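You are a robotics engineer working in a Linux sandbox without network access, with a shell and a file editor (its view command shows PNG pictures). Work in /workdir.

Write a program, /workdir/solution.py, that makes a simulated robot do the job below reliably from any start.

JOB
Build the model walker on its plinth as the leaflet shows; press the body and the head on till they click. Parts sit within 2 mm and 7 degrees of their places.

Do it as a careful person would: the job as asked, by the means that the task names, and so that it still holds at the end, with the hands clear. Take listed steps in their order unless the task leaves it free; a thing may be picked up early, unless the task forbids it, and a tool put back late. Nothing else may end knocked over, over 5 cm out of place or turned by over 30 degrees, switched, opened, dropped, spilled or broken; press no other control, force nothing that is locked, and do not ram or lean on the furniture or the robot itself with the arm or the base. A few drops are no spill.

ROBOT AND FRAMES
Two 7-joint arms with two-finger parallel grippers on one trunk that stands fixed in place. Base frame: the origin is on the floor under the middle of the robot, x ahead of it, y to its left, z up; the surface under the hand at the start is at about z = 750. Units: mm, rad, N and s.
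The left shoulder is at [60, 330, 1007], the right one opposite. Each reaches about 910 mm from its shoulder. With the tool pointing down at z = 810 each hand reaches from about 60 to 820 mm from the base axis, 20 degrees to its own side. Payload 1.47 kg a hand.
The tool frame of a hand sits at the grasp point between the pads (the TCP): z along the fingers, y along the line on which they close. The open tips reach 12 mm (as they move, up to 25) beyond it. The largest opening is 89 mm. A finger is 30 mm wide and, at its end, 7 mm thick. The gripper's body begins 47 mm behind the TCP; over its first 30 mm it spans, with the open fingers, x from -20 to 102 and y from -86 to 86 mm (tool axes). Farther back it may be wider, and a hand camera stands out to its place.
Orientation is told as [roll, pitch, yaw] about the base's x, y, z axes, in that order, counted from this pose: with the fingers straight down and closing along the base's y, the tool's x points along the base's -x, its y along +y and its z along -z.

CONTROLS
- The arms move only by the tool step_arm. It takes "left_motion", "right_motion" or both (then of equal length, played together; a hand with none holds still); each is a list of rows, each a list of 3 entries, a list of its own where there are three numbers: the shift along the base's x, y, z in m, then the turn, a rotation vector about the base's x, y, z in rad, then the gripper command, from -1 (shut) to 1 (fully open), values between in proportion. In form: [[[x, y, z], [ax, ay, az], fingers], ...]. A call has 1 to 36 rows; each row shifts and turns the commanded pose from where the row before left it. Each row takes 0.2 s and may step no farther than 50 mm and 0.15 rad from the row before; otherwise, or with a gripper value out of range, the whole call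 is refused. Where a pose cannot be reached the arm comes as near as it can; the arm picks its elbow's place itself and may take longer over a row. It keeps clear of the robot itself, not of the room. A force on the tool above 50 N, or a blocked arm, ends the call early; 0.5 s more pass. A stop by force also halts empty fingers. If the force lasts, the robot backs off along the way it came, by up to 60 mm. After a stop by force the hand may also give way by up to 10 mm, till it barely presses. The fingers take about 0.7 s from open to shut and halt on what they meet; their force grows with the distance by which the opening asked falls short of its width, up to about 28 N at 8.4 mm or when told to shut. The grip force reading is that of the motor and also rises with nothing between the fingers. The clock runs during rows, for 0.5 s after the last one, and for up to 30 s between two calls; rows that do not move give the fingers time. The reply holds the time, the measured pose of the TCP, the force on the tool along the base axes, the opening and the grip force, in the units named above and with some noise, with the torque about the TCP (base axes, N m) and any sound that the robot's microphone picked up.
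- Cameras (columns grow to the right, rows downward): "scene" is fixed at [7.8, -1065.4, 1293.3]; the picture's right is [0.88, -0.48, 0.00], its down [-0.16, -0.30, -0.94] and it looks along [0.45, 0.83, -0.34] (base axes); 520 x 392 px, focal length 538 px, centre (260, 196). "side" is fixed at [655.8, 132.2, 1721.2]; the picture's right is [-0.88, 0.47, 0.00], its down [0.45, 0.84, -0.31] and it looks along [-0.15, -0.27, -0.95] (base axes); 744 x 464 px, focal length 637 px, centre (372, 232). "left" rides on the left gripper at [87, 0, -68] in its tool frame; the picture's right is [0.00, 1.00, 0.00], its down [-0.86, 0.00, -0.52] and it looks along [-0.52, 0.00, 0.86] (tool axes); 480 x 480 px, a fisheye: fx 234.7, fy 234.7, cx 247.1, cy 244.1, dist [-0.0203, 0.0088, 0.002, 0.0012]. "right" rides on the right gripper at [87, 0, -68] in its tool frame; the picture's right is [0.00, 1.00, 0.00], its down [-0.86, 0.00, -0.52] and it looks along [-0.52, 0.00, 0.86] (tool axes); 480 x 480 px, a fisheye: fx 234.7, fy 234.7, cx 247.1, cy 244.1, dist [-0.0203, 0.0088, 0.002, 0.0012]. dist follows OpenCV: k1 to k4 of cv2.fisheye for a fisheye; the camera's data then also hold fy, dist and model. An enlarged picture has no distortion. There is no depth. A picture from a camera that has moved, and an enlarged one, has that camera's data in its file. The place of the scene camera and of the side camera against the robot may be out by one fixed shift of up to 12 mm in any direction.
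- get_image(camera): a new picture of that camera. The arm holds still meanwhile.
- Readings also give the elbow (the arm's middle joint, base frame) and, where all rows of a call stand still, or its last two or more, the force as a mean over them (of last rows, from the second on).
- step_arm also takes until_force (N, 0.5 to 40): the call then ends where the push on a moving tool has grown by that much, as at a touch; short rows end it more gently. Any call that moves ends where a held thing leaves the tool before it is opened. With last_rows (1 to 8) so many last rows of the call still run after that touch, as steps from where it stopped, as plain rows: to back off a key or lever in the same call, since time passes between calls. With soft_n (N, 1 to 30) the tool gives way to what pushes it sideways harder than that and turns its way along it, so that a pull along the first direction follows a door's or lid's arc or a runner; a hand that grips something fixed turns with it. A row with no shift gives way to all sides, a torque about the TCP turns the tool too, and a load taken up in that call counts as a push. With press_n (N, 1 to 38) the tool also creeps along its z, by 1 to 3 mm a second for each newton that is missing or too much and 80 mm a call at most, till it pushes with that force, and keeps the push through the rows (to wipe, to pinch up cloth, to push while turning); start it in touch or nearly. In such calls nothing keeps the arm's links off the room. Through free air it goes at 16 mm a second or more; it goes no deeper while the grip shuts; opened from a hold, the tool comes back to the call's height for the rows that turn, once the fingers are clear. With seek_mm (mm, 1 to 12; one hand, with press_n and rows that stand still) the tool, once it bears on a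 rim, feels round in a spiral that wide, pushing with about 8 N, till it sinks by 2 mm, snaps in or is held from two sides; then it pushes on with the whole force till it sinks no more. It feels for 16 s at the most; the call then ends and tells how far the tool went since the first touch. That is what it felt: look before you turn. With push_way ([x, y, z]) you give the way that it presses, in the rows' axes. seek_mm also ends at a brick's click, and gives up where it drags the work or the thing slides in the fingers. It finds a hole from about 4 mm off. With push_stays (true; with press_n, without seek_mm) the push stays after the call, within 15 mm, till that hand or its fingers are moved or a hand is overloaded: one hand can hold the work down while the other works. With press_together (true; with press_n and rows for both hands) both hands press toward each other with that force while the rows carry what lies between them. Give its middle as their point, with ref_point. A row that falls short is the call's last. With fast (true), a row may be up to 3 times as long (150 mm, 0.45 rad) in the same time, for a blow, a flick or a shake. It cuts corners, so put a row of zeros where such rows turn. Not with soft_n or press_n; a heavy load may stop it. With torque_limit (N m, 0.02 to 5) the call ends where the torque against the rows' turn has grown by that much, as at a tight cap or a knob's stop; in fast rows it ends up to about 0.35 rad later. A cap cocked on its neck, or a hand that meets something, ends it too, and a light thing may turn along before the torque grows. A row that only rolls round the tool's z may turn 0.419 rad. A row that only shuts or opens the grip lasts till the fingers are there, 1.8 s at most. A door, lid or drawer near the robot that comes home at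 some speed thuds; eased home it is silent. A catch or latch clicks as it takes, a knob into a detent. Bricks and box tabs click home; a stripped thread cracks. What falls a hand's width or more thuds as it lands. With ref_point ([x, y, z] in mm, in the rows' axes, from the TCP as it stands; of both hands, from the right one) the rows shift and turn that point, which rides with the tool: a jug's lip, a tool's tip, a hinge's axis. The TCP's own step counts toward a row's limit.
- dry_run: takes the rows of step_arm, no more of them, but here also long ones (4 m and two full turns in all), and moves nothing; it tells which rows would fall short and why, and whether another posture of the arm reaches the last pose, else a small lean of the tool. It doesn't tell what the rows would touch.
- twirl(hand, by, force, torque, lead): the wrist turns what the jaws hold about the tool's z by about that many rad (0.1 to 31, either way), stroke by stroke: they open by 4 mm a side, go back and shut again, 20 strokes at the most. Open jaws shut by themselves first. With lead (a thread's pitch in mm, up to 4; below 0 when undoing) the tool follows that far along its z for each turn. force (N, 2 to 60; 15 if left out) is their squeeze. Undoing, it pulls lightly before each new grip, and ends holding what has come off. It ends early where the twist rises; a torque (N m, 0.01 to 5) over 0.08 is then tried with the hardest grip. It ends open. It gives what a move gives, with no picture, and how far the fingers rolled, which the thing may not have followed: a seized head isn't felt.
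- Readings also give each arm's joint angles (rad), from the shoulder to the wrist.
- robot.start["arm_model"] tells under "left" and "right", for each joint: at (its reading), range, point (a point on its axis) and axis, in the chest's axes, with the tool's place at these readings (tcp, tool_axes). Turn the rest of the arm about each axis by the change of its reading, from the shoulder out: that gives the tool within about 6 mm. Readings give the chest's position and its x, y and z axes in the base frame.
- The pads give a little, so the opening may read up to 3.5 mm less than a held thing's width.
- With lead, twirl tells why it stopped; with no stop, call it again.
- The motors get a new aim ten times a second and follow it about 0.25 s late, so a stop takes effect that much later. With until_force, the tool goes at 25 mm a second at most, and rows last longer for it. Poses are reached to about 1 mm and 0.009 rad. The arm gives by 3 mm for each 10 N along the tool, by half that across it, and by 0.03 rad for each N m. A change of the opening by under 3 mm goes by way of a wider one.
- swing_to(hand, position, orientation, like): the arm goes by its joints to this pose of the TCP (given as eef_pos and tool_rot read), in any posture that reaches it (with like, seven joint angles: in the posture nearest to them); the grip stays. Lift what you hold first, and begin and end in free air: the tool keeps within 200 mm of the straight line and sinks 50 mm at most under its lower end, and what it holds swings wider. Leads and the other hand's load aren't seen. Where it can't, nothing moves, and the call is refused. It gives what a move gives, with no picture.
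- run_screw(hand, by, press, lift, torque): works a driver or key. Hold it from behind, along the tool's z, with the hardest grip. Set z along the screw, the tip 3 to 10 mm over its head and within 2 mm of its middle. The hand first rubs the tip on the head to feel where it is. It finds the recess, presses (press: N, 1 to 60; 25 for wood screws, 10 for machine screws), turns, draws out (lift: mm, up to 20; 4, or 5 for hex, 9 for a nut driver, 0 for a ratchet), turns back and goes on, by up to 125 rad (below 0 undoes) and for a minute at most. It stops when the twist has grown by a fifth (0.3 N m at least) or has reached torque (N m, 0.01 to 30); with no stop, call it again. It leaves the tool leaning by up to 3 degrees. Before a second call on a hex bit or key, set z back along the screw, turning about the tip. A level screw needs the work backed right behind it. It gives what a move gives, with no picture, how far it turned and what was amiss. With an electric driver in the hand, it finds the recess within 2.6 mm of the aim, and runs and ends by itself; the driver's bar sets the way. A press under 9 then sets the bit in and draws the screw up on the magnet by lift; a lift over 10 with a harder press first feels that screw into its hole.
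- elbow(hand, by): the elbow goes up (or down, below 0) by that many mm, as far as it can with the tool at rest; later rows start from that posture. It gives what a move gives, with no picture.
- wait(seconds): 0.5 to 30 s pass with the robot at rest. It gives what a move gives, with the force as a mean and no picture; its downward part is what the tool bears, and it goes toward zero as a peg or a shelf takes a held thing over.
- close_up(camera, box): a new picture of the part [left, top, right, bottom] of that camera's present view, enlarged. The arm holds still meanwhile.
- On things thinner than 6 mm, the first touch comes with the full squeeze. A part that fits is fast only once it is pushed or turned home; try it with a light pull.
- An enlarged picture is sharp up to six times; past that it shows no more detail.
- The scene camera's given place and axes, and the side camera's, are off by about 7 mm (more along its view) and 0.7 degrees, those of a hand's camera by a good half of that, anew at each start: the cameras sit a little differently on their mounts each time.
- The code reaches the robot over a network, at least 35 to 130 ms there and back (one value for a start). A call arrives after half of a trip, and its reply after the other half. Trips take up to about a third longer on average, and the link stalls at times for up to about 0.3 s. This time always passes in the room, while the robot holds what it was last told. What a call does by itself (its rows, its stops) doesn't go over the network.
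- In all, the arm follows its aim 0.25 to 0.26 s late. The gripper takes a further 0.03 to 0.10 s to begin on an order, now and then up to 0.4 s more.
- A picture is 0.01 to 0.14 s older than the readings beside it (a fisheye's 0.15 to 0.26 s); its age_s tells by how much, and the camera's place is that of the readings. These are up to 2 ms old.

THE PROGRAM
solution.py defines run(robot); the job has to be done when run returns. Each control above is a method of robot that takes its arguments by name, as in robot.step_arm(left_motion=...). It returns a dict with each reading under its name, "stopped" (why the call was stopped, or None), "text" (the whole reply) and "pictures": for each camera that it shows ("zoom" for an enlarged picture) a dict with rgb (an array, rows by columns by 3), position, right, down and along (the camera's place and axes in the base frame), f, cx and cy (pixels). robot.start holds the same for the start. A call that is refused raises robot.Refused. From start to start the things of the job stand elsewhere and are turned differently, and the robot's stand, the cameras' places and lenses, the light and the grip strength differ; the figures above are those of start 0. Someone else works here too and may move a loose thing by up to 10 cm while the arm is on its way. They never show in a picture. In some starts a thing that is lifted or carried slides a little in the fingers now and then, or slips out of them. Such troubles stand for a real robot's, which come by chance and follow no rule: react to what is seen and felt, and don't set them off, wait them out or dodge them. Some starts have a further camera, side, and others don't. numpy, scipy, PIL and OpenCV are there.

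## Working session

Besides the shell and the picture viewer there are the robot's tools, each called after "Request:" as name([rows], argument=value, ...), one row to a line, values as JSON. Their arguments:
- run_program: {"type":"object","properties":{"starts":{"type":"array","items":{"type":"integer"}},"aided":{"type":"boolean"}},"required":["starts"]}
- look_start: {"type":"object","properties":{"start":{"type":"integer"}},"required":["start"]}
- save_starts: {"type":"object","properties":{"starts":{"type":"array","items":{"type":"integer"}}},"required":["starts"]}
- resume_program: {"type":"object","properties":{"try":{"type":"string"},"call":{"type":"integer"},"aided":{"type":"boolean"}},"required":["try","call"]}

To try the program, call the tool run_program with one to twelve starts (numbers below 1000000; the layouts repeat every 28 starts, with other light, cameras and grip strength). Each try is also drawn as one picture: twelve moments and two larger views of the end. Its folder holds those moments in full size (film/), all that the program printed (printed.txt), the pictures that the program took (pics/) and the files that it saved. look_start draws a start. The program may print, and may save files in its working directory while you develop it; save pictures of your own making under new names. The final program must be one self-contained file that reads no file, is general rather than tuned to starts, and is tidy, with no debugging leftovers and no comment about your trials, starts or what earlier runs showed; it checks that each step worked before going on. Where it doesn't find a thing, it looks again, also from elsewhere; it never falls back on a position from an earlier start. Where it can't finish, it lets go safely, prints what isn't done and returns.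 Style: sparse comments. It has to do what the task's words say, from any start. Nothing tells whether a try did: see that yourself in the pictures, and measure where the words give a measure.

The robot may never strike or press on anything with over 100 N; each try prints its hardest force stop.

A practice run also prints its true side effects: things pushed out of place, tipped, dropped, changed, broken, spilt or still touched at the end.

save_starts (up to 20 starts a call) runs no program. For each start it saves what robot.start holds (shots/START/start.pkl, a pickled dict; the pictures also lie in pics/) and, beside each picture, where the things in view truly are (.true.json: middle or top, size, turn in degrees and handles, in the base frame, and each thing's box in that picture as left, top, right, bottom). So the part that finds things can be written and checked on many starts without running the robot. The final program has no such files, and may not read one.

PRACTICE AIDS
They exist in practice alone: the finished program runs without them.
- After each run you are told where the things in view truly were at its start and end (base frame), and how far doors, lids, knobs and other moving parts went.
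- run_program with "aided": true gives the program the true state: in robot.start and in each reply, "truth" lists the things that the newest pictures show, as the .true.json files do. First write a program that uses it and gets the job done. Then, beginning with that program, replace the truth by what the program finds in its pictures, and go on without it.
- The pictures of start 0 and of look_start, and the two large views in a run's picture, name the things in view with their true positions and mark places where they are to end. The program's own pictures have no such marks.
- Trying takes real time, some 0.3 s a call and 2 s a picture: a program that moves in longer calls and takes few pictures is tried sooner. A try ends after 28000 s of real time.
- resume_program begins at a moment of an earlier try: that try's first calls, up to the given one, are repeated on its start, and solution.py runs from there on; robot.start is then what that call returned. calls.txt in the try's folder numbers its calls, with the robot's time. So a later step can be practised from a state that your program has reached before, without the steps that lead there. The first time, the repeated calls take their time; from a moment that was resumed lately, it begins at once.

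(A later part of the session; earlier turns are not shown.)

```bash
cd /workdir && cat src/g_find.py src/h_room.py src/i_plan.py
```

```text
# ---------------------------------------------------------------- telling parts and their poses

class Thing:
    def __init__(self, kind, T, views=()):
        self.kind, self.shape, self.pose, self.views = kind, SHAPES[kind], T, list(views)
        self.rivals, self.failed = [], []

    @property
    def centre(self):
        return apply(self.pose, self.shape.centre)


ASPECTS = [arc(way, Z) for way in sphere(260)]
CUBE_TURNS = Rotation.create_group('O').as_matrix()
HALF_TURNS = Rotation.create_group('D2').as_matrix()
SPAN = 14       # pixels from the middle to the rim of a template
ROUND = np.hypot(*np.mgrid[-SPAN:SPAN + 1, -SPAN:SPAN + 1]) <= SPAN


@functools.lru_cache(None)
def templates(kind):
    """A part's colours as seen from all round, and which colours these are."""
    shape = SHAPES[kind]
    used = sorted(set(shape.colours) - {-1})
    grid = np.argwhere(ROUND)[:, ::-1] - SPAN
    grid = np.c_[grid * shape.radius / SPAN, np.zeros(len(grid))]
    images = [paint(shape, pose(-R @ shape.centre, R), -500 * Z, grid)[0] for R in ASPECTS]
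    return (np.array(images)[:, None] == np.array(used)[:, None]).reshape(len(ASPECTS), -1).astype(np.float32), used


def guesses(kind, patch, count=4):
    """The best distinct poses of a part near the middle of a patch, with their gains."""
    shape, (images, used) = SHAPES[kind], templates(kind)
    size = shape.radius / SPAN
    stride = max(1, round(3 / size))
    n = SPAN + 4 * stride
    gain = cv2.GaussianBlur(patch.gain[..., used], (0, 0), .5 * size / patch.step) * (size / patch.step) ** 2
    rolls, scores = [rot(Z * a) for a in np.arange(28) * 2 * math.pi / 28], []
    for roll in rolls:
        A = roll[:2, :2] * size / patch.step
        warp = np.c_[A, patch.n - A @ (n, n)]
        image = np.array([cv2.warpAffine(gain[..., c], warp, (2 * n + 1,) * 2, flags=cv2.INTER_LINEAR | cv2.WARP_INVERSE_MAP)
                          for c in range(len(used))])
        windows = np.lib.stride_tricks.sliding_window_view(image, ROUND.shape, (1, 2))[:, ::stride, ::stride]
        scores.append(windows.transpose(1, 2, 0, 3, 4)[..., ROUND].reshape(81, -1) @ images.T)
    scores = np.array(scores)
    where, best, found = scores.argmax(1), scores.max(1), []
    for r, a in zip(*np.unravel_index(np.argsort(-best, axis=None)[:200], best.shape)):
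        R = patch.axes @ rolls[r] @ ASPECTS[a]
        if all(gap(pose(R=R), T)[1] > .5 for _, T in found):
            shift = np.array([where[r, a] % 9 - 4, where[r, a] // 9 - 4, 0]) * size * stride
            found.append((best[r, a], pose(patch.centre + patch.axes @ rolls[r] @ shift - R @ shape.centre, R)))
            if len(found) == count:
                break
    return found


def anchor(shape, T0, shift, turn, hinge=None):
    """A prior that holds a shape near a pose; with a hinge, it lets it turn about that direction alone."""
    stiff = np.diag(np.r_[np.ones(3) * shift, np.ones(3) * turn] ** -2)
    if hinge is not None:
        stiff[3:, 3:] += (np.eye(3) - np.outer(hinge, hinge)) / .001 ** 2
    return lambda T: (stiff, stiff @ offset(T, T0, shape))


def judge(thing, others=()):
    """Rates a pose: its merit for comparing, and the shares of its area and edges that the views bear out."""
    shape, gain, area, edges = thing.shape, 0, 0, []
    for view in thing.views:
        T = fit(shape, thing.pose, [view], (1.5, .7), others, anchor(shape, thing.pose, .5, .002))[1][0]
        part, whole = Patch(view, thing.centre, shape.radius, shape.radius / 30, others).score(shape, T)
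        gain, area = gain + part, area + whole
        edges.append(edge_support(shape, T, view, others))
    edges = np.concatenate(edges)
    thing.merit = gain + 3 * shape.step * (edges - .4).sum()
    thing.area, thing.agreement = area, (gain / (area + 60), edges.sum() / (len(edges) + 5))
    return thing


def credible(thing):
    return thing.agreement[0] > .6 and thing.agreement[1] > .5


def confirmed(thing):
    """Like credible, for a thing that was expected there; shade and reflections may spoil its colours."""
    return thing.agreement[0] > .3 and thing.agreement[1] + .25 * thing.agreement[0] > .75


def unmoved(thing, seen, shift=3, turn=.15):
    """Whether a poor view at least bears out that a thing has stayed where it was."""
    return sum(seen.agreement) > .8 and np.less(gap(thing.pose, seen.pose, thing.shape.centre), (shift, turn)).all()


def alike(a, b, within=.3):
    return a.kind == b.kind and gap(a.pose, b.pose)[1] < within


def best_of(things, likelihood):
    """The likeliest of some readings of one thing, with the others as its rivals."""
    for thing in things:
        thing.merit -= abs(thing.merit) * (1 - likelihood(thing.shape, thing.pose))
    best, *rest = sorted(things, key=lambda t: -t.merit)
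    best.rivals = [t for t in rest if t.merit > .7 * best.merit and not alike(t, best)]
    return best


def squared(shape, T, way=Z):
    """The nearest pose in which one of the part's axes lies along a direction."""
    axis = T[:3, np.abs(way @ T[:3, :3]).argmax()]
    return turned(T, rotvec(arc(axis * np.sign(axis @ way), way)), apply(T, shape.centre))


def twins(thing):
    """Other poses, and the other arm, that look much like a thing."""
    for kind in ('claw', 'drill') if thing.kind in ('claw', 'drill') else (thing.kind,):
        for R in CUBE_TURNS if kind == 'head' else HALF_TURNS:
            R = thing.pose[:3, :3] @ R
            yield kind, pose(thing.centre - R @ SHAPES[kind].centre, R)


def recognise(kinds, centre, views, others, likelihood):
    """The part that best explains some views round a point, or None."""
    patches = [Patch(view, centre, max(SHAPES[kind].radius for kind in kinds) + 30, 1.5, others) for view in views]
    rough, things = [], []
    for patch in patches[:2]:
        found = sorted(((gain, kind, T) for kind in kinds for gain, T in guesses(kind, patch)), key=lambda f: -f[0])
        depths = lattice((patch.axes[:, 2], 36 * (len(views) > 1), 1.5), *[(way, 3, 1.5) for way in patch.axes.T[:2]])
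        rough += [(kind, *align(SHAPES[kind], start, patches, depths))
                  for gain, kind, T in found[:14] if gain > max(60, .55 * found[0][0])
                  for start in (T, squared(SHAPES[kind], T))]

    def weigh(candidates, count):
        tried = []
        for kind, T, gain in sorted(candidates, key=lambda c: -c[2] * likelihood(SHAPES[c[0]], c[1]) ** .5):
            if len(tried) < count and not any(alike(Thing(kind, T), other, .2) for other in tried):
                tried.append(Thing(kind, T))
                things.append(judge(Thing(kind, fit(SHAPES[kind], T, views, ROUGH, others)[0], views), others))

    weigh(rough, 8)
    near = lattice(*[(way, 12 * (len(views) > 1 or k < 2), 1) for k, way in enumerate(patches[0].axes.T)])
    for _ in range(2 * bool(things)):
        best = max(things, key=lambda t: t.merit)
        close = [(kind, *align(SHAPES[kind], T, patches, near)) for kind, T in twins(best) if kind in kinds]
        weigh([twin for twin in close if twin[2] > .7 * max(t[2] for t in close)], 10)
        if max(t.merit for t in things) < best.merit + 100:
            break
    return best_of(things, likelihood) if things else None


def track(thing, views, others, slack=(3, .06)):
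    """A thing as some views show it, if it is still about where it was."""
    shape = thing.shape
    patches = [Patch(view, thing.centre, shape.radius + 14, 1.2, others) for view in views]
    across = patches[0].axes.T[:2]
    aligned = align(shape, thing.pose, patches, lattice(*[(way, 10, 1) for way in across]))[0]
    starts = [thing.pose, aligned] if gap(aligned, thing.pose)[0] > 2 else [thing.pose]
    found = []
    for T in starts + [shifted(aligned, 2 * way) for way in (*across, *-across)]:
        if len(found) < len(starts) or not any(map(confirmed, found)):
            T = fit(shape, T, views, ROUGH + (.5,), others, anchor(shape, T, *slack))[0]
            found.append(judge(Thing(thing.kind, T, views), others))
    return max(found, key=lambda t: t.merit)


# ---------------------------------------------------------------- the table and what is on it

TABLE_HEIGHT = 750
CELL = 4
MAP = np.stack(np.meshgrid(np.arange(260, 960, CELL), np.arange(-640, 640, CELL), [0.], indexing='ij'), -1)[:, :, 0]


def balance_colours(view):
    """Takes the camera's colour cast from the bare table top."""
    points = (MAP[18:120:2, 40:-40:2] + TABLE_HEIGHT * Z).reshape(-1, 3)
    colours = view.colours(view.project(points[view.covers(points)][None]))[0]
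    blue = colours[:, 2] / (colours[:, 0] + 1)
    wood = colours[np.abs(blue - np.percentile(blue, 35)) < .06]
    view.eye.balance = view.eye.balance * TABLE_COLOUR / np.median(wood, axis=0)


def from_above(view, height, others=()):
    """A view spread out on the map, and where it tells anything."""
    points = MAP + np.asarray(height)[..., None] * Z
    seen = unhidden(view, points.reshape(-1, 3), others).reshape(MAP.shape[:2])
    return view.colours(view.project(points)), seen


def find_sheet(kind, views, rim, edge_height, region=True):
    """Finds a white sheet in a region of the map by its rim, given as points with their inward directions."""
    slopes = []
    for view in views:
        colours, seen = from_above(view, TABLE_HEIGHT + edge_height)
        blue = cv2.GaussianBlur(np.log(colours[..., 2] + 10), (0, 0), .8)
        slopes.append(np.array(np.gradient(blue)) * (seen & region))
    slope = np.sum(slopes, axis=0)
    slope *= np.minimum(1, .15 / (np.linalg.norm(slope, axis=0) + 1e-6))
    best, n = (-np.inf, None), math.ceil(np.abs(rim[0]).max() * 1.2 / CELL)
    for yaw in np.radians(np.arange(-130, -50, 1.5)):
        points, inward = (v @ rot(Z * yaw).T for v in rim)
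        kernel = np.zeros((2, 2 * n + 1, 2 * n + 1), np.float32)
        kernel[:, *(points[:, :2] / CELL + n).round().astype(int).T] = inward[:, :2].T
        score = sum(cv2.filter2D(s.astype(np.float32), -1, k, borderType=cv2.BORDER_CONSTANT) for s, k in zip(slope, kernel))
        if score.max() > best[0]:
            best = score.max(), pose(MAP.reshape(-1, 3)[score.argmax()] + TABLE_HEIGHT * Z, rot(Z * yaw))
    shape = SHAPES[kind]
    level = anchor(shape, best[1], (30, 30, .5), (1e-3, 1e-3, .1))
    return Thing(kind, fit(shape, best[1], views, (16, 12, 8, 5, 4), prior=level)[0], views)


def rim_of(*sides):
    """Points along straight sides, with the direction to their left."""
    ends = np.array(sides, float)
    ends = np.concatenate([ends, np.zeros((len(ends), 2, 1))], 2)
    points = [np.linspace(a, b, int(np.linalg.norm(b - a) / CELL)) for a, b in ends]
    return np.vstack(points), np.vstack([np.tile(np.cross(Z, unit(b - a)), (len(p), 1)) for (a, b), p in zip(ends, points)])


BOARD_RIM = rim_of(*itertools.pairwise([(-240, -130), (240, -130), (240, 130), (-240, 130), (-240, -130)]))
LEAFLET_RIM = rim_of(*itertools.pairwise([(-210, 16), (-210, 0), (210, 0), (210, 16)]))


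class Room:
    """What is known to be on the table."""

    def __init__(self):
        self.table, self.board, self.leaflet, self.fixtures, self.bare = TABLE_HEIGHT, None, None, [], None
        self.loose, self.model = [], {}         # the model's parts go by the numbers of the leaflet's steps

    @property
    def things(self):
        return self.loose + list(self.model.values())

    def remove(self, thing):
        self.loose = [t for t in self.loose if t is not thing]
        self.model = {k: t for k, t in self.model.items() if t is not thing}

    def find_sheets(self, views):
        """Finds the board, the leaflet that stands behind it, and how far the table top goes."""
        self.board = find_sheet('board', views, BOARD_RIM, 9, MAP[..., 0] > 320)
        self.leaflet = find_sheet('leaflet', views, LEAFLET_RIM, 1, apply(inv(self.board.pose), MAP)[..., 1] > 136)
        self.table, self.fixtures = self.board.pose[2, 3], [self.board, Thing('stand', self.leaflet.pose)]
        bare = np.zeros(MAP.shape[:2], bool)
        for view in views:
            rgb, seen = from_above(view, self.table)
            bare |= seen & (colour_odds(rgb)[..., (WHITE, WOOD)].sum(-1) > .5)
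        bare = cv2.morphologyEx(np.pad(bare, 20).astype(np.uint8), cv2.MORPH_CLOSE, np.ones((35, 35)))
        self.bare = cv2.distanceTransform(bare, cv2.DIST_L2, 3)[20:-20, 20:-20] * CELL

    def besides(self, *things):
        return [t for t in self.things + [self.leaflet] if t not in things]

    def floor(self, points, margin=0):
        return self.table + 9 * (self.on_board(points) > -margin)

    def unrest(self, shape, T):
        """How far a pose would float above the floor, or (below zero) sink into it."""
        points = apply(T, shape.hull)
        return min(0, (points[:, 2] - self.floor(points, -4)).min()) + max(0, (points[:, 2] - self.floor(points, 4)).min())

    def likelihood(self, shape, T):
        off = self.unrest(shape, T)
        return np.interp(off, (-8, -2.5, 3, 10), (.5, 1, 1, .8))

    def clearance(self, tool, boxes, *skip):
        """How near some boxes that ride with a tool come to anything; 30 stands for more."""
        if not self.fixtures:
            return 30
        corners, back = apply(tool, box_corners(boxes)), inv(tool)
        least = min(30, (corners[:, 2] - self.floor(corners, 2)).min())
        for thing in self.things + self.fixtures:
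            if least > 0 and thing not in skip:
                T = back @ thing.pose
                near = box_distances(boxes, apply(T, thing.shape.centre[None])) < thing.shape.radius + least
                if thing in self.fixtures:
                    apart = thing.shape.distance(apply(inv(thing.pose), corners)).min()
                    least = min(least, apart, box_distances(boxes, apply(T, thing.shape.edges[:, :3])).min()) if apart < 70 else least
                elif near.any():
                    least = min(least, box_distances(boxes[near], apply(T, thing.shape.cloud)).min())
        return least

    def elbow_room(self, points, *skip):
        """How far places on the map are from things and from the table's rim."""
        room = map_coordinates(self.bare, ((points - MAP[0, 0]) / CELL)[:, :2].T, order=1)
        room = np.minimum(room, self.fixtures[1].shape.distance(apply(inv(self.leaflet.pose), points)))
        for thing in self.things:
            if thing not in skip:
                outline = apply(thing.pose, thing.shape.cloud[::8])[:, :2]
                room = np.minimum(room, cKDTree(outline).query(points[:, :2])[0])
        return room

    def on_board(self, points):
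        """How far inside the board's rim points are; below zero outside."""
        return ((240, 130) - np.abs(apply(inv(self.board.pose), points)[..., :2])).min(-1)

    def spots(self, views, known=(), colours=(YELLOW, TEAL, RED, GREY), size=8, rise=0):
        """Places where all views show colours that no known thing explains, the clearest first."""
        height, maps = self.floor(MAP) + 11 + rise, []
        for view in views:
            rgb, seen = from_above(view, height, [*known, self.leaflet])
            maps.append(np.where(seen, colour_odds(rgb)[..., colours].sum(-1), np.nan))
        count = np.isfinite(maps).sum(0)
        strength = np.nan_to_num(np.fmin.reduce(maps)) * np.where(count < len(views), .6, 1)
        for thing in known:
            near = np.linalg.norm(MAP[..., :2] - thing.centre[:2], axis=-1) < thing.shape.radius + 5
            strength[near] *= thing.shape.distance(apply(inv(thing.pose), MAP[near] + height[near][:, None] * Z)) > 4
        across, behind, _ = apply(inv(self.leaflet.pose), MAP).transpose(2, 0, 1)
        strength[(behind > 35) & (np.abs(across) < 210 + behind / 2)] = 0
        strength = np.subtract(*(k * cv2.GaussianBlur(strength.astype(np.float32), (0, 0), blur / CELL)
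                                 for k, blur in ((1, size), (.9, 5 * size))))
        peaks = (strength > .1) & (strength >= cv2.dilate(strength, np.ones((9, 9))))
        points = (MAP + (height + 6)[..., None] * Z)[peaks]
        remote = np.linalg.norm((points[:, :2] - (580, 0)) / (420, 560), axis=1)
        return points[np.argsort(-strength[peaks] * np.exp(-2 * remote ** 6))]


# ---------------------------------------------------------------- planning holds

PLAY = 10       # how much wider than a part the fingers open
HOVER = 70      # how far back the hand waits and looks
LIFT = (Z * 20, Z * 50)

Hold = collections.namedtuple('Hold', 'tool width flaw')
Plan = collections.namedtuple('Plan', 'cost hand hold goal final')


@functools.lru_cache(None)
def holds(kind):
    """Ways to hold a part between two facing sides, in families of one direction, each with its best first."""
    shape, families = SHAPES[kind], []
    points = shape.surface(1.3) - shape.mass_centre
    for axis, turn in itertools.product(range(3), np.arange(24) * math.pi / 12):
        R = rot(np.eye(3)[axis] * turn) @ np.roll(np.eye(3), axis - 1, 0)
        local, family = points @ R, []
        for across in range(-24, 25, 4):
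            strip = local[np.abs(local[:, 0] - across) < 18]
            for depth in (8, 11, 14, 18, 23, 29) if len(strip) else ():
                tip = strip[:, 2].min() + depth
                under = strip[strip[:, 2] < tip + 2]
                low, high = under[:, 1].min(), under[:, 1].max()
                pad = under[(np.abs(under[:, 0] - across) < 15) & (under[:, 2] < tip)]
                a, b = pad[pad[:, 1] < low + .9, ::2], pad[pad[:, 1] > high - .9, ::2]
                area, width = min(len(a), len(b)) * 1.3 ** 2, round(high - low, 1)
                if area < 20 or not 12 < width < WIDEST - PLAY or local[:, 2].min() < tip - 48:
                    continue
                first, last = np.maximum(a.min(0), b.min(0)), np.minimum(a.max(0), b.max(0))
                middle = (first + last) / 2
                if (last - first).min() > 3 and tip - first[1] > 4.5:
                    flaw = (25 / area + 3 / np.linalg.norm(last - first) + 2 / (tip - first[1])
                            + np.linalg.norm(middle) / 100 + abs(middle[0] - across) / 40)
                    family.append((flaw, shape.mass_centre + R @ (across, (low + high) / 2, tip - tip_reach(width)), width))
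        family.sort(key=lambda f: f[0])
        families += [[Hold(pose(p, R * flip), width, flaw) for flaw, p, width in family]
                     for flip in ((1, 1, 1), (-1, -1, 1)) if family]
    return families


@functools.lru_cache(None)
def rests(kind):
    """Poses in which a part lies firmly on a level floor at the origin, upright first."""
    shape, found = SHAPES[kind], [np.eye(4)]
    for plane in ConvexHull(shape.hull).equations if kind in PARTS else ():
        R = arc(plane[:3], -Z)
        T = pose(-plane[3] * Z - (R @ shape.mass_centre) * (1, 1, 0), R)
        points = apply(T, shape.hull)
        feet = points[points[:, 2] < .3, :2]
        if all(angle(T[2, :3], other[2, :3]) > .25 for other in found) and np.ptp(feet, axis=0).min() > 5:
            if ConvexHull(feet, qhull_options='QJ').equations[:, 2].max() < -.27 * apply(T, shape.mass_centre)[2]:
                found.append(T)
    return sorted(found, key=tilt)


def backed(tool, by):
    return shifted(tool, -by * tool[:3, 2])


def slant(tool):
    return angle(tool[:3, 2], -Z)


class Site:
    """A pose at which a part is taken or left, and the way by which it comes or goes in the hand."""

    def __init__(self, room, thing, T, path=LIFT, steepest=1.15, weight=.8):
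        self.room, self.thing, self.pose, self.path = room, thing, T, path
        self.steepest, self.weight, self.known = steepest, weight, {}

    def strain(self, hold):
        lean = slant(self.pose @ hold.tool)
        failures = sum(gap(hold.tool, old.tool)[1] < .2 for old in self.thing.failed)
        return self.weight * lean ** 2 + .4 * failures if lean < self.steepest else np.inf

    def stances(self, hold):
        tool = self.pose @ hold.tool
        return [tool] + [shifted(tool, d) for d in self.path] + [backed(tool, d) for d in (18, 40, HOVER)]

    def reaches(self, hand, hold):
        tool, *others = self.stances(hold)
        joints = hand.solve(tool)
        return joints is not None and all(hand.solve(others[k], joints) is not None for k in (len(self.path) - 1, -1))

    def tightness(self, hold):
        if id(hold) not in self.known:
            boxes, least = hand_boxes(hold.width + PLAY, hold.width), 30
            for tool in self.stances(hold):
                if least > 1.8:
                    least = min(least, self.room.clearance(tool, boxes, self.thing))
            self.known[id(hold)] = max(0, 6 - least) * .1 if least > 1.8 else np.inf
        return self.known[id(hold)]


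def best_hold(hands, sites, families, limit=np.inf):
    """The cheapest hand and hold that serve all sites, as (cost, hand, hold); None if there is none within a limit."""
    best = None
    for strain, k in sorted((sum(site.strain(family[0]) for site in sites), k) for k, family in enumerate(families)):
        family = families[k]
        if strain + family[0].flaw >= limit:
            continue
        able = [hand for hand in hands if all(site.reaches(hand, family[0]) for site in sites)]
        for hold in family if able else ():
            cost = strain + hold.flaw
            for site in sites:
                cost += site.tightness(hold) if cost < limit else 0
            if cost < limit:
                able.sort(key=lambda hand: np.linalg.norm(sites[0].pose[:3, 3] - hand.shoulder))
                for hand in able:
                    if all(site.reaches(hand, hold) for site in sites):
                        limit, best = cost, (cost, hand, hold)
                        break
    return best


def free_places(room, hands, thing, wish, space, reach=680):
    """Level places that both hands reach, with space round them, near a wished one."""
    points = MAP[::3, ::3].reshape(-1, 3)
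    span = np.max([np.linalg.norm((points - hand.shoulder)[:, :2], axis=1) for hand in hands], axis=0)
    points, span = points[span < reach], span[span < reach]
    points[:, 2] = room.floor(points)
    radius = np.linalg.norm(thing.shape.hull[:, :2], axis=1).max() if thing.kind == 'plinth' else thing.shape.radius
    gaps, rim = room.elbow_room(points, thing) - radius, room.on_board(points)
    cost = np.linalg.norm((points - wish)[:, :2], axis=1) / 300 + np.maximum(0, span - 620) / 40 + np.maximum(0, 480 - points[:, 0]) / 130 + np.maximum(0, 1 - gaps / space) * 2
    cost[(gaps < 8) | (np.abs(rim) < radius + 4) & (rim < 45)] = np.inf
    places = []
    while len(places) < 3 and np.isfinite(cost.min()):
        places.append(points[cost.argmin()])
        cost[np.linalg.norm(points - places[-1], axis=1) < 70] = np.inf
    return places


def set_downs(room, thing, places, poses=None, count=24):
    """Sites at which a part could be set down, upright ones first, each with a small cost."""
    for rest in poses or rests(thing.kind):
        for rank, place in enumerate(places):
            for turn in sorted(wrap(np.arange(count) * 2 * math.pi / count), key=abs):
                yaw = heading(thing.pose @ inv(rest)) + turn
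                yield Site(room, thing, pose(place, rot(Z * yaw)) @ rest), .1 * abs(turn) + .1 * rank


def plan_via(hands, start, stops, leads_on, limit=np.inf):
    """The cheapest move, within a limit, to one of some stops from which the part can go on."""
    best = None
    able = {hand: [family for family in holds(start.thing.kind) if best_hold([hand], (start,), [family])] for hand in hands}
    for site, extra in stops:
        for hand in hands:
            found = best_hold([hand], (start, site), able[hand], limit - extra - .2)
            if found and leads_on(site):
                best = Plan(found[0] + extra, *found[1:], site.pose, False)
                limit = best.cost
    return best


def plan_move(room, hands, thing, target):
    """The next move that brings a part towards its target: straight there, else upright, else to where it can be stood up."""
    start, (upright, *lying) = Site(room, thing, thing.pose), rests(thing.kind)

    def finish(site, limit=1.8):
        found = best_hold(hands, (site, target), holds(thing.kind), limit)
        return found and Plan(*found, target.pose, True)

    def stand_up(site, limit=np.inf):
        plan = plan_via(hands, site, set_downs(room, thing, places, [upright]), finish, limit - 1.2)
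        return plan and plan._replace(cost=plan.cost + 1.2)

    direct = finish(start, np.inf)
    if direct and direct.cost < 1.8:
        return direct
    places = free_places(room, hands, thing, (thing.centre + target.pose[:3, 3]) / 2, 90)
    plan = stand_up(start, direct.cost if direct else np.inf) or direct
    if not plan:
        plan = plan_via(hands, start, set_downs(room, thing, places[:2], lying, 8), functools.cache(stand_up))
        return plan and plan._replace(cost=plan.cost + 5)
    return plan


def plan_aside(room, hands, thing, places):
    """A move that leaves a thing at one of some places."""
    start, best = Site(room, thing, thing.pose), None
    for site, extra in set_downs(room, thing, places):
        extra = 4 * extra + tilt(site.pose)
        found = best_hold(hands, (start, site), holds(thing.kind), best.cost - extra if best else np.inf)
        if found:
            best = Plan(found[0] + extra, *found[1:], site.pose, False)
    return best


def plan_plinth(room, hands, plinth):
    """A move that leaves the plinth level and in reach of both hands; None if it already is."""
    middle = plinth.pose[:3, 3]
    rim = room.on_board(apply(plinth.pose, box(58, 42, 0)))
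    firm = tilt(plinth.pose) < .03 and (room.on_board(middle) > 28 or rim.max() < 0)
    span = max(np.linalg.norm((middle - hand.shoulder)[:2]) for hand in hands)
    if firm and span < 650 and room.elbow_room(middle[None], plinth)[0] > 65:
        return None
    return plan_aside(room, hands, plinth, free_places(room, hands, plinth, middle, 30, 640))
```

```bash
cd /workdir && cat src/j_hand.py src/k_survey.py
```

```text
# ---------------------------------------------------------------- hands

# Where the left hand stands to look over the table, or to wait: x, y, z and yaw. The right one mirrors it.
STATIONS = [(560, 345, 1125, -1.57), (420, 260, 1090, -.9), (620, 290, 1080, -2.2)]
PARKED = (420, 500, 1090, -1.57)
HEADROOM = 88       # above the table, over any loose part


class Hand(Arm):
    def __init__(self, link, name, room):
        super().__init__(link, name)
        self.room, self.eye = room, Eye(self)
        self.load, self.hold = None, None
        self.rng = np.random.default_rng(0)

    def station(self, x, y, z, yaw):
        return pose((x, y * self.side, z), rot(Z * yaw * self.side) @ rot(-Y * .17) @ DOWN)

    def boxes(self):
        boxes = hand_boxes(round(self.opening))
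        if self.load:
            corners = apply(inv(self.hold.tool), self.load.shape.hull)
            boxes = np.vstack([boxes, [[corners.min(0), corners.max(0)]]])
        return boxes

    def check_load(self):
        """Keeps track of what is held; it is trouble if that has gone."""
        if self.load:
            self.load.pose = self.pose @ inv(self.hold.tool)
            if self.opening < min(9, self.hold.width - 5):
                kind, self.load = self.load.kind, None
                raise Trouble(f'the {kind} has left the fingers')

    def raised(self, T, rise):
        """Joint angles for a pose lifted, and drawn in as far as the reach demands."""
        inward = unit((self.shoulder - T[:3, 3]) * (1, 1, 0))
        return next((q for pull in range(0, 200, 20)
                     if (q := self.solve(shifted(T, rise * Z + pull * inward))) is not None), None)

    def route(self, T, narrow):
        """Joint angles to pass through on a clear way to a pose, which may be as tight as its ends for some distance."""
        ends, boxes = (self.pose, T), self.boxes()
        corners, spare = box_corners(boxes), [self.room.clearance(end, boxes) - 1.5 for end in ends]

        def clear(a, b):
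            count = 3 + int(np.abs((b - a) * (40, 40, 30, 30, 15, 20, 8)).max())
            for joints in np.linspace(a, b, count):
                tool = self.forward(joints)[0]
                away = [np.linalg.norm(apply(tool, corners) - apply(end, corners), axis=1).min() for end in ends]
                afar = min(np.linalg.norm((tool - end)[:2, 3]) for end in ends) > 60
                if afar and apply(tool, corners)[:, 2].min() < self.room.table + HEADROOM:
                    return False
                if self.room.clearance(tool, boxes) < min(22, *(s + .12 * max(0, d - narrow) for s, d in zip(spare, away))):
                    return False
            return True

        start, goal = self.read('joint angles'), self.solve(T)
        if goal is None:
            raise NoWay('a pose is out of reach')
        rises = (45, 90, 140, 200, 270)
        leaving, coming = ([q] + [via for rise in rises if (via := self.raised(end, rise)) is not None and clear(q, via)]
                           for q, end in zip((start, goal), ends))
        for i, j in sorted(itertools.product(range(len(leaving)), range(len(coming))), key=sum):
            if clear(leaving[i], coming[j]):
                return [leaving[i]] * (i > 0) + [coming[j]] * (j > 0) + [goal]
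        return None

    def back_out(self):
        """Leaves a tight place in a straight line, in the direction that gains the most room."""
        boxes, now = self.boxes(), self.pose

        def ease(way):
            rooms = [self.room.clearance(shifted(now, way * d), boxes) for d in (5, 12, 22, 35, 50)]
            return min(rooms) + .1 * sum(rooms)

        ways = [Z, -now[:3, 2], *unit(sphere(30)[:12]), unit((self.shoulder - now[:3, 3]) * (1, 1, 0))]
        self.probe(shifted(now, 50 * max(ways, key=ease)), 25)

    def travel(self, T):
        far, turn = gap(self.pose, T)
        if far < 3 and turn < .03:
            return
        try:
            way = self.route(T, 0) or self.route(T, 70)
            if not way:
                self.back_out()
                way = self.route(T, 0) or self.route(T, 70)
            if not way:
                raise NoWay('there is no clear way')
            for joints in way:
                self.swing(joints)
        finally:
            self.check_load()

    def settle(self, T, way):
        """Goes straight to a nearby pose. The joints move in small jumps, so it steers by the mean of several stops."""
        goal = self.pose[:3, 3]
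        for n, short in enumerate((3, 2, 1, 0), 1):
            now, before, goal = self.pose, goal, T[:3, 3] - short * way
            shift = goal - before + (before - now[:3, 3]) / n
            stopped = self.step(shift, rotvec(T[:3, :3] @ now[:3, :3].T) / n, speed=60, rest=2)
            self.check_load()
            if stopped:
                raise Trouble('the hand met something')

    def vantages(self, point, near, far, steep=.5, count=250):
        """Free poses from which the camera sees a point, each with the camera's place."""
        mount, boxes, rng = self.eye.mount, self.boxes(), self.rng
        corners = box_corners(boxes)
        for _ in range(count):
            R = rot(np.r_[rng.normal(0, .3, 2), 0]) @ rot(Z * rng.uniform(-math.pi, math.pi)) @ DOWN
            way = R @ mount[:3, :3] @ unit([rng.uniform(-.4, .4), rng.uniform(-.5, .05), 1])
            origin = point - way * rng.uniform(near, far)
            T = pose(origin - R @ mount[:3, 3], R)
            if (way[2] < -steep and apply(T, corners)[:, 2].min() > self.room.table + 125
                    and self.room.clearance(T, boxes) > 29 and self.solve(T) is not None):
                yield T, origin


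# ---------------------------------------------------------------- looking round

def stage(numbers):
    """The name of the shape that some of the leaflet's parts make together."""
    name = 'plinth' + ''.join(str(k) for k in sorted(numbers) if k)
    if name not in SHAPES:
        SHAPES[name] = Shape([(colour, solid + STEPS[k].place) for k in numbers
                              for colour, solid in zip(SHAPES[STEPS[k].kind].colours, SHAPES[STEPS[k].kind].solids)], 2.5)
    return name


def sure(thing):
    return bool(thing) and credible(thing) and all(thing.merit > rival.merit + 240 for rival in thing.rivals)


def shown(thing, glances, others):
    patches = [Patch(view, thing.centre, thing.shape.radius, 2, others) for view in glances]
    gain, area = np.sum([patch.score(thing.shape, thing.pose) for patch in patches], axis=0)
    return gain >= -.15 * area


class Scout:
    """Finds the plinth and the parts, and tells how the model stands."""

    def __init__(self, robot):
        self.link, self.room = Link(robot), Room()
        self.hands = [Hand(self.link, name, self.room) for name in ('left', 'right')]

    def use(self, hand):
        for other in self.hands:
            if other is not hand:
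                other.travel(other.station(*PARKED))
        return hand

    def glances(self, station):
        for hand in sorted(self.hands, key=lambda hand: hand.pose[1, 3] * hand.side):
            hand.travel(hand.station(*station))
            if hand.opening < WIDEST - 4 and not hand.load:
                hand.grip(WIDEST)
        return [hand.eye.glance() for hand in self.hands]

    def looks(self, points, size):
        """Enlarged pictures from where the hands stand, the nearer first."""
        point = middle_of(points)
        able = [hand for hand in self.hands if hand.eye.sees(hand.pose, point, 10, hand.opening)]
        return sorted((hand.eye.look(points, size) for hand in able), key=lambda view: np.linalg.norm(view.origin - point))

    def look_from(self, options, appeal, points, size):
        """An enlarged picture from the most appealing vantage that can be reached."""
        for hand, T, _ in sorted(options, key=lambda option: -appeal(*option))[:5]:
            try:
                self.use(hand).travel(T)
            except NoWay:
                continue
            return hand.eye.look(points, size)
        raise Trouble('there is no place to look from')

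    def look_afresh(self, points, size, views, hands=None, others=()):
        """An enlarged picture from a side that earlier views do not show."""
        point = middle_of(points)

        def appeal(hand, T, origin):
            hidden = any(np.isfinite(paint(t.shape, t.pose, origin, point + sphere(9) * size / 8)[1]).any() for t in others)
            return (min([angle(origin - point, view.origin - point) for view in views] + [1.3]) - hidden
                    - np.linalg.norm(origin - point) / 400 - .15 * (gap(hand.pose, hand.station(*PARKED))[0] < 50))

        def options(*span):
            return [(hand, *vantage) for hand in hands or self.hands for vantage in hand.vantages(point, *span)]

        return self.look_from(options(190, 300) or options(300, 600, .4), appeal, points, size)

    def look_round(self, hand, thing):
        """A picture of a thing with the camera turned as unlike its earlier ones as may be."""
        earlier, point = [view for view in thing.views if view.eye is hand.eye], thing.centre

        def appeal(hand, T, origin):
            unlike = [gap(T, view.tool)[1] + angle(origin - point, view.origin - point) for view in earlier]
            return min(unlike, default=0) - np.linalg.norm(origin - point) / 300

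        def options(*span):
            return [(hand, *vantage) for vantage in hand.vantages(point, *span)]

        return self.look_from(options(230, 420, .5, 400) or options(400, 700, .35, 800), appeal, point, 2.6 * thing.shape.radius)

    def learn_cameras(self):
        """Takes the cameras' colour cast from the table, and how they sit from the plinth seen from all round."""
        for hand in self.hands:
            hand.eye = Eye(hand)
        for station in STATIONS:
            views = self.glances(station)
            for view in views:
                balance_colours(view)
            self.room.find_sheets(views)
            for spot in self.room.spots(views, colours=(CLAY,), size=24)[:3]:
                views = self.looks(spot, 220)
                found = (recognise(['plinth'], spot, [view], (), lambda shape, T: 1) for view in views)
                plinth = next(filter(sure, found), None)
                if plinth:
                    plinth.views = views
                    for hand in self.hands:
                        for _ in range(4):
                            plinth.views.append(self.look_round(hand, plinth))
                    calibrate([plinth])
                    calibrate([plinth])
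                    if judge(plinth).agreement[0] > .65 and max(hand.eye.doubt for hand in self.hands) < 1.5:
                        self.room.model = {0: plinth}
                        return
                    raise Trouble('the pictures of the plinth do not agree')
        raise Trouble('the plinth is not to be seen')

    def missing(self):
        wanted = collections.Counter(step.kind for step in STEPS[1:])
        return list(wanted - collections.Counter(thing.kind for thing in self.room.things))

    def survey(self):
        """Brings what is known of the table up to date."""
        room = self.room
        for station in STATIONS:
            views = self.glances(station)
            if station is STATIONS[0]:
                room.find_sheets(views)
            room.loose = [thing for thing in room.loose if shown(thing, views, room.besides(thing))]
            found = self.find_model(views)
            if found:
                self.find_parts(views)
                if self.missing() and len(room.model) > 1:
                    self.inspect()
                if not self.missing():
                    return
        if not found:
            raise Trouble('the plinth is not to be seen')

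    def find_model(self, glances):
        """Finds the plinth and checks what stands on it."""
        room, before = self.room, self.room.model
        if before and self.review(self.looks(*self.extent())):
            return True
        numbers, room.model = sorted(before) or [0], {}
        for spot in room.spots(glances, room.loose, (CLAY,), 24)[:3]:
            views = self.looks(spot + Z * 40 * (len(numbers) > 1), 280)
            for count in range(len(numbers), 0, -1) if views else ():
                kind = stage(numbers[:count])
                found = recognise([kind], spot + Z * (SHAPES[kind].centre[2] - 17), views, room.besides(), room.likelihood)
                if sure(found):
                    room.model = {k: Thing(STEPS[k].kind, found.pose @ pose(STEPS[k].place)) for k in numbers}
                    return self.review(views)
        room.model = before
        return False

    def extent(self):
        """The corners of the model, with the parts that may come next, and a margin to look at round them."""
        model = self.room.model
        corners = [SHAPES[step.kind].hull + step.place for step in STEPS if set(step.parents) <= set(model)]
        return apply(model[0].pose, np.vstack(corners)), 30

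    def inspect(self):
        """Looks the model over from near by."""
        views = []
        for _ in range(3):
            views.append(self.look_afresh(*self.extent(), views))
        if not self.review(views):
            raise Trouble('the plinth is not where it was')

    def review(self, views):
        """Measures the model from the bottom up and keeps the parts that are on it; false if the plinth has gone."""
        model, proven, likely = self.room.model, set(), set()
        for k, step in enumerate(STEPS if views else ()):
            new = k not in model
            if not all(p in model for p in step.parents) or new and step.kind not in self.missing():
                continue
            thing = Thing(step.kind, self.place_of(k) if k else model[0].pose)
            model[k] = thing
            seen = track(thing, views, self.room.besides(thing))
            far, turn = gap(seen.pose, thing.pose, thing.shape.centre)
            if confirmed(seen) and (not k or far < step.travel + 1 and turn < .3):
                thing.pose = seen.pose
                proven.add(k)
            elif not k:
                break
            elif new:
                del model[k]
            elif seen.area < 250 or unmoved(thing, seen):
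                likely.add(k)
        if not proven:
            return False
        for k in sorted(model, reverse=True):
            proven.update(STEPS[k].parents if k in proven else ())
        for k in sorted(set(model) - proven):
            if k not in likely or not all(p in model for p in STEPS[k].parents):
                del model[k]
        return True

    def place_of(self, k):
        """Where a part belongs, going by the parts that carry it."""
        model = self.room.model
        places = [model[p].pose @ pose(np.subtract(STEPS[k].place, STEPS[p].place)) for p in STEPS[k].parents]
        turn = model[0].pose[:3, :3] if len(places) > 1 else places[0][:3, :3]
        return pose(np.mean([T[:3, 3] for T in places], axis=0), turn)

    def find_parts(self, glances):
        """Looks at every spot that may be a part, on the table and then on the model."""
        room, doubtful, tried = self.room, [], []
        for rise in (0, 22, 65, 110):
            for _ in range(4 if rise else 16):
                if not self.missing() or len(doubtful) > len(self.missing()) + 3:
                    break
                fresh = [spot for spot in room.spots(glances, room.things, rise=rise)
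                         if all(np.linalg.norm(spot - old) > 25 for old in tried)
                         and (not rise or np.linalg.norm((spot - room.model[0].centre)[:2]) < 80)]
                if not fresh:
                    break
                tried.append(fresh[0])
                views = self.looks(fresh[0], 150)
                thing = views and recognise(list(PARTS), fresh[0], views, room.besides(), room.likelihood)
                if sure(thing) and len(views) > 1 and thing.kind in self.missing() and thing.agreement[0] > .7:
                    room.loose.append(thing)
                elif thing and min(thing.agreement) > .2:
                    doubtful.append(thing)
        for thing in sorted(doubtful, key=lambda t: -sum(t.agreement)):
            self.settle_doubt(thing.centre, thing.views)

    def settle_doubt(self, point, views):
        """Looks at a spot from more sides until it is plain which part lies there, if any."""
        room = self.room
        for extra in range(4):
            if not self.missing() or any(np.linalg.norm(t.centre - point) < 18 for t in room.things):
                return
            if extra:
                try:
                    views = [self.look_afresh(point, 115, views, others=room.besides())] + views
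                except Trouble:
                    return
            thing = recognise(self.missing(), point, views, room.besides(), room.likelihood)
            if not thing or thing.agreement[0] < .3 or thing.agreement[1] < .2:
                return
            point = thing.centre
            if len(views) > 1 and (sure(thing) or extra == 3 and credible(thing)):
                room.loose.append(thing)
```

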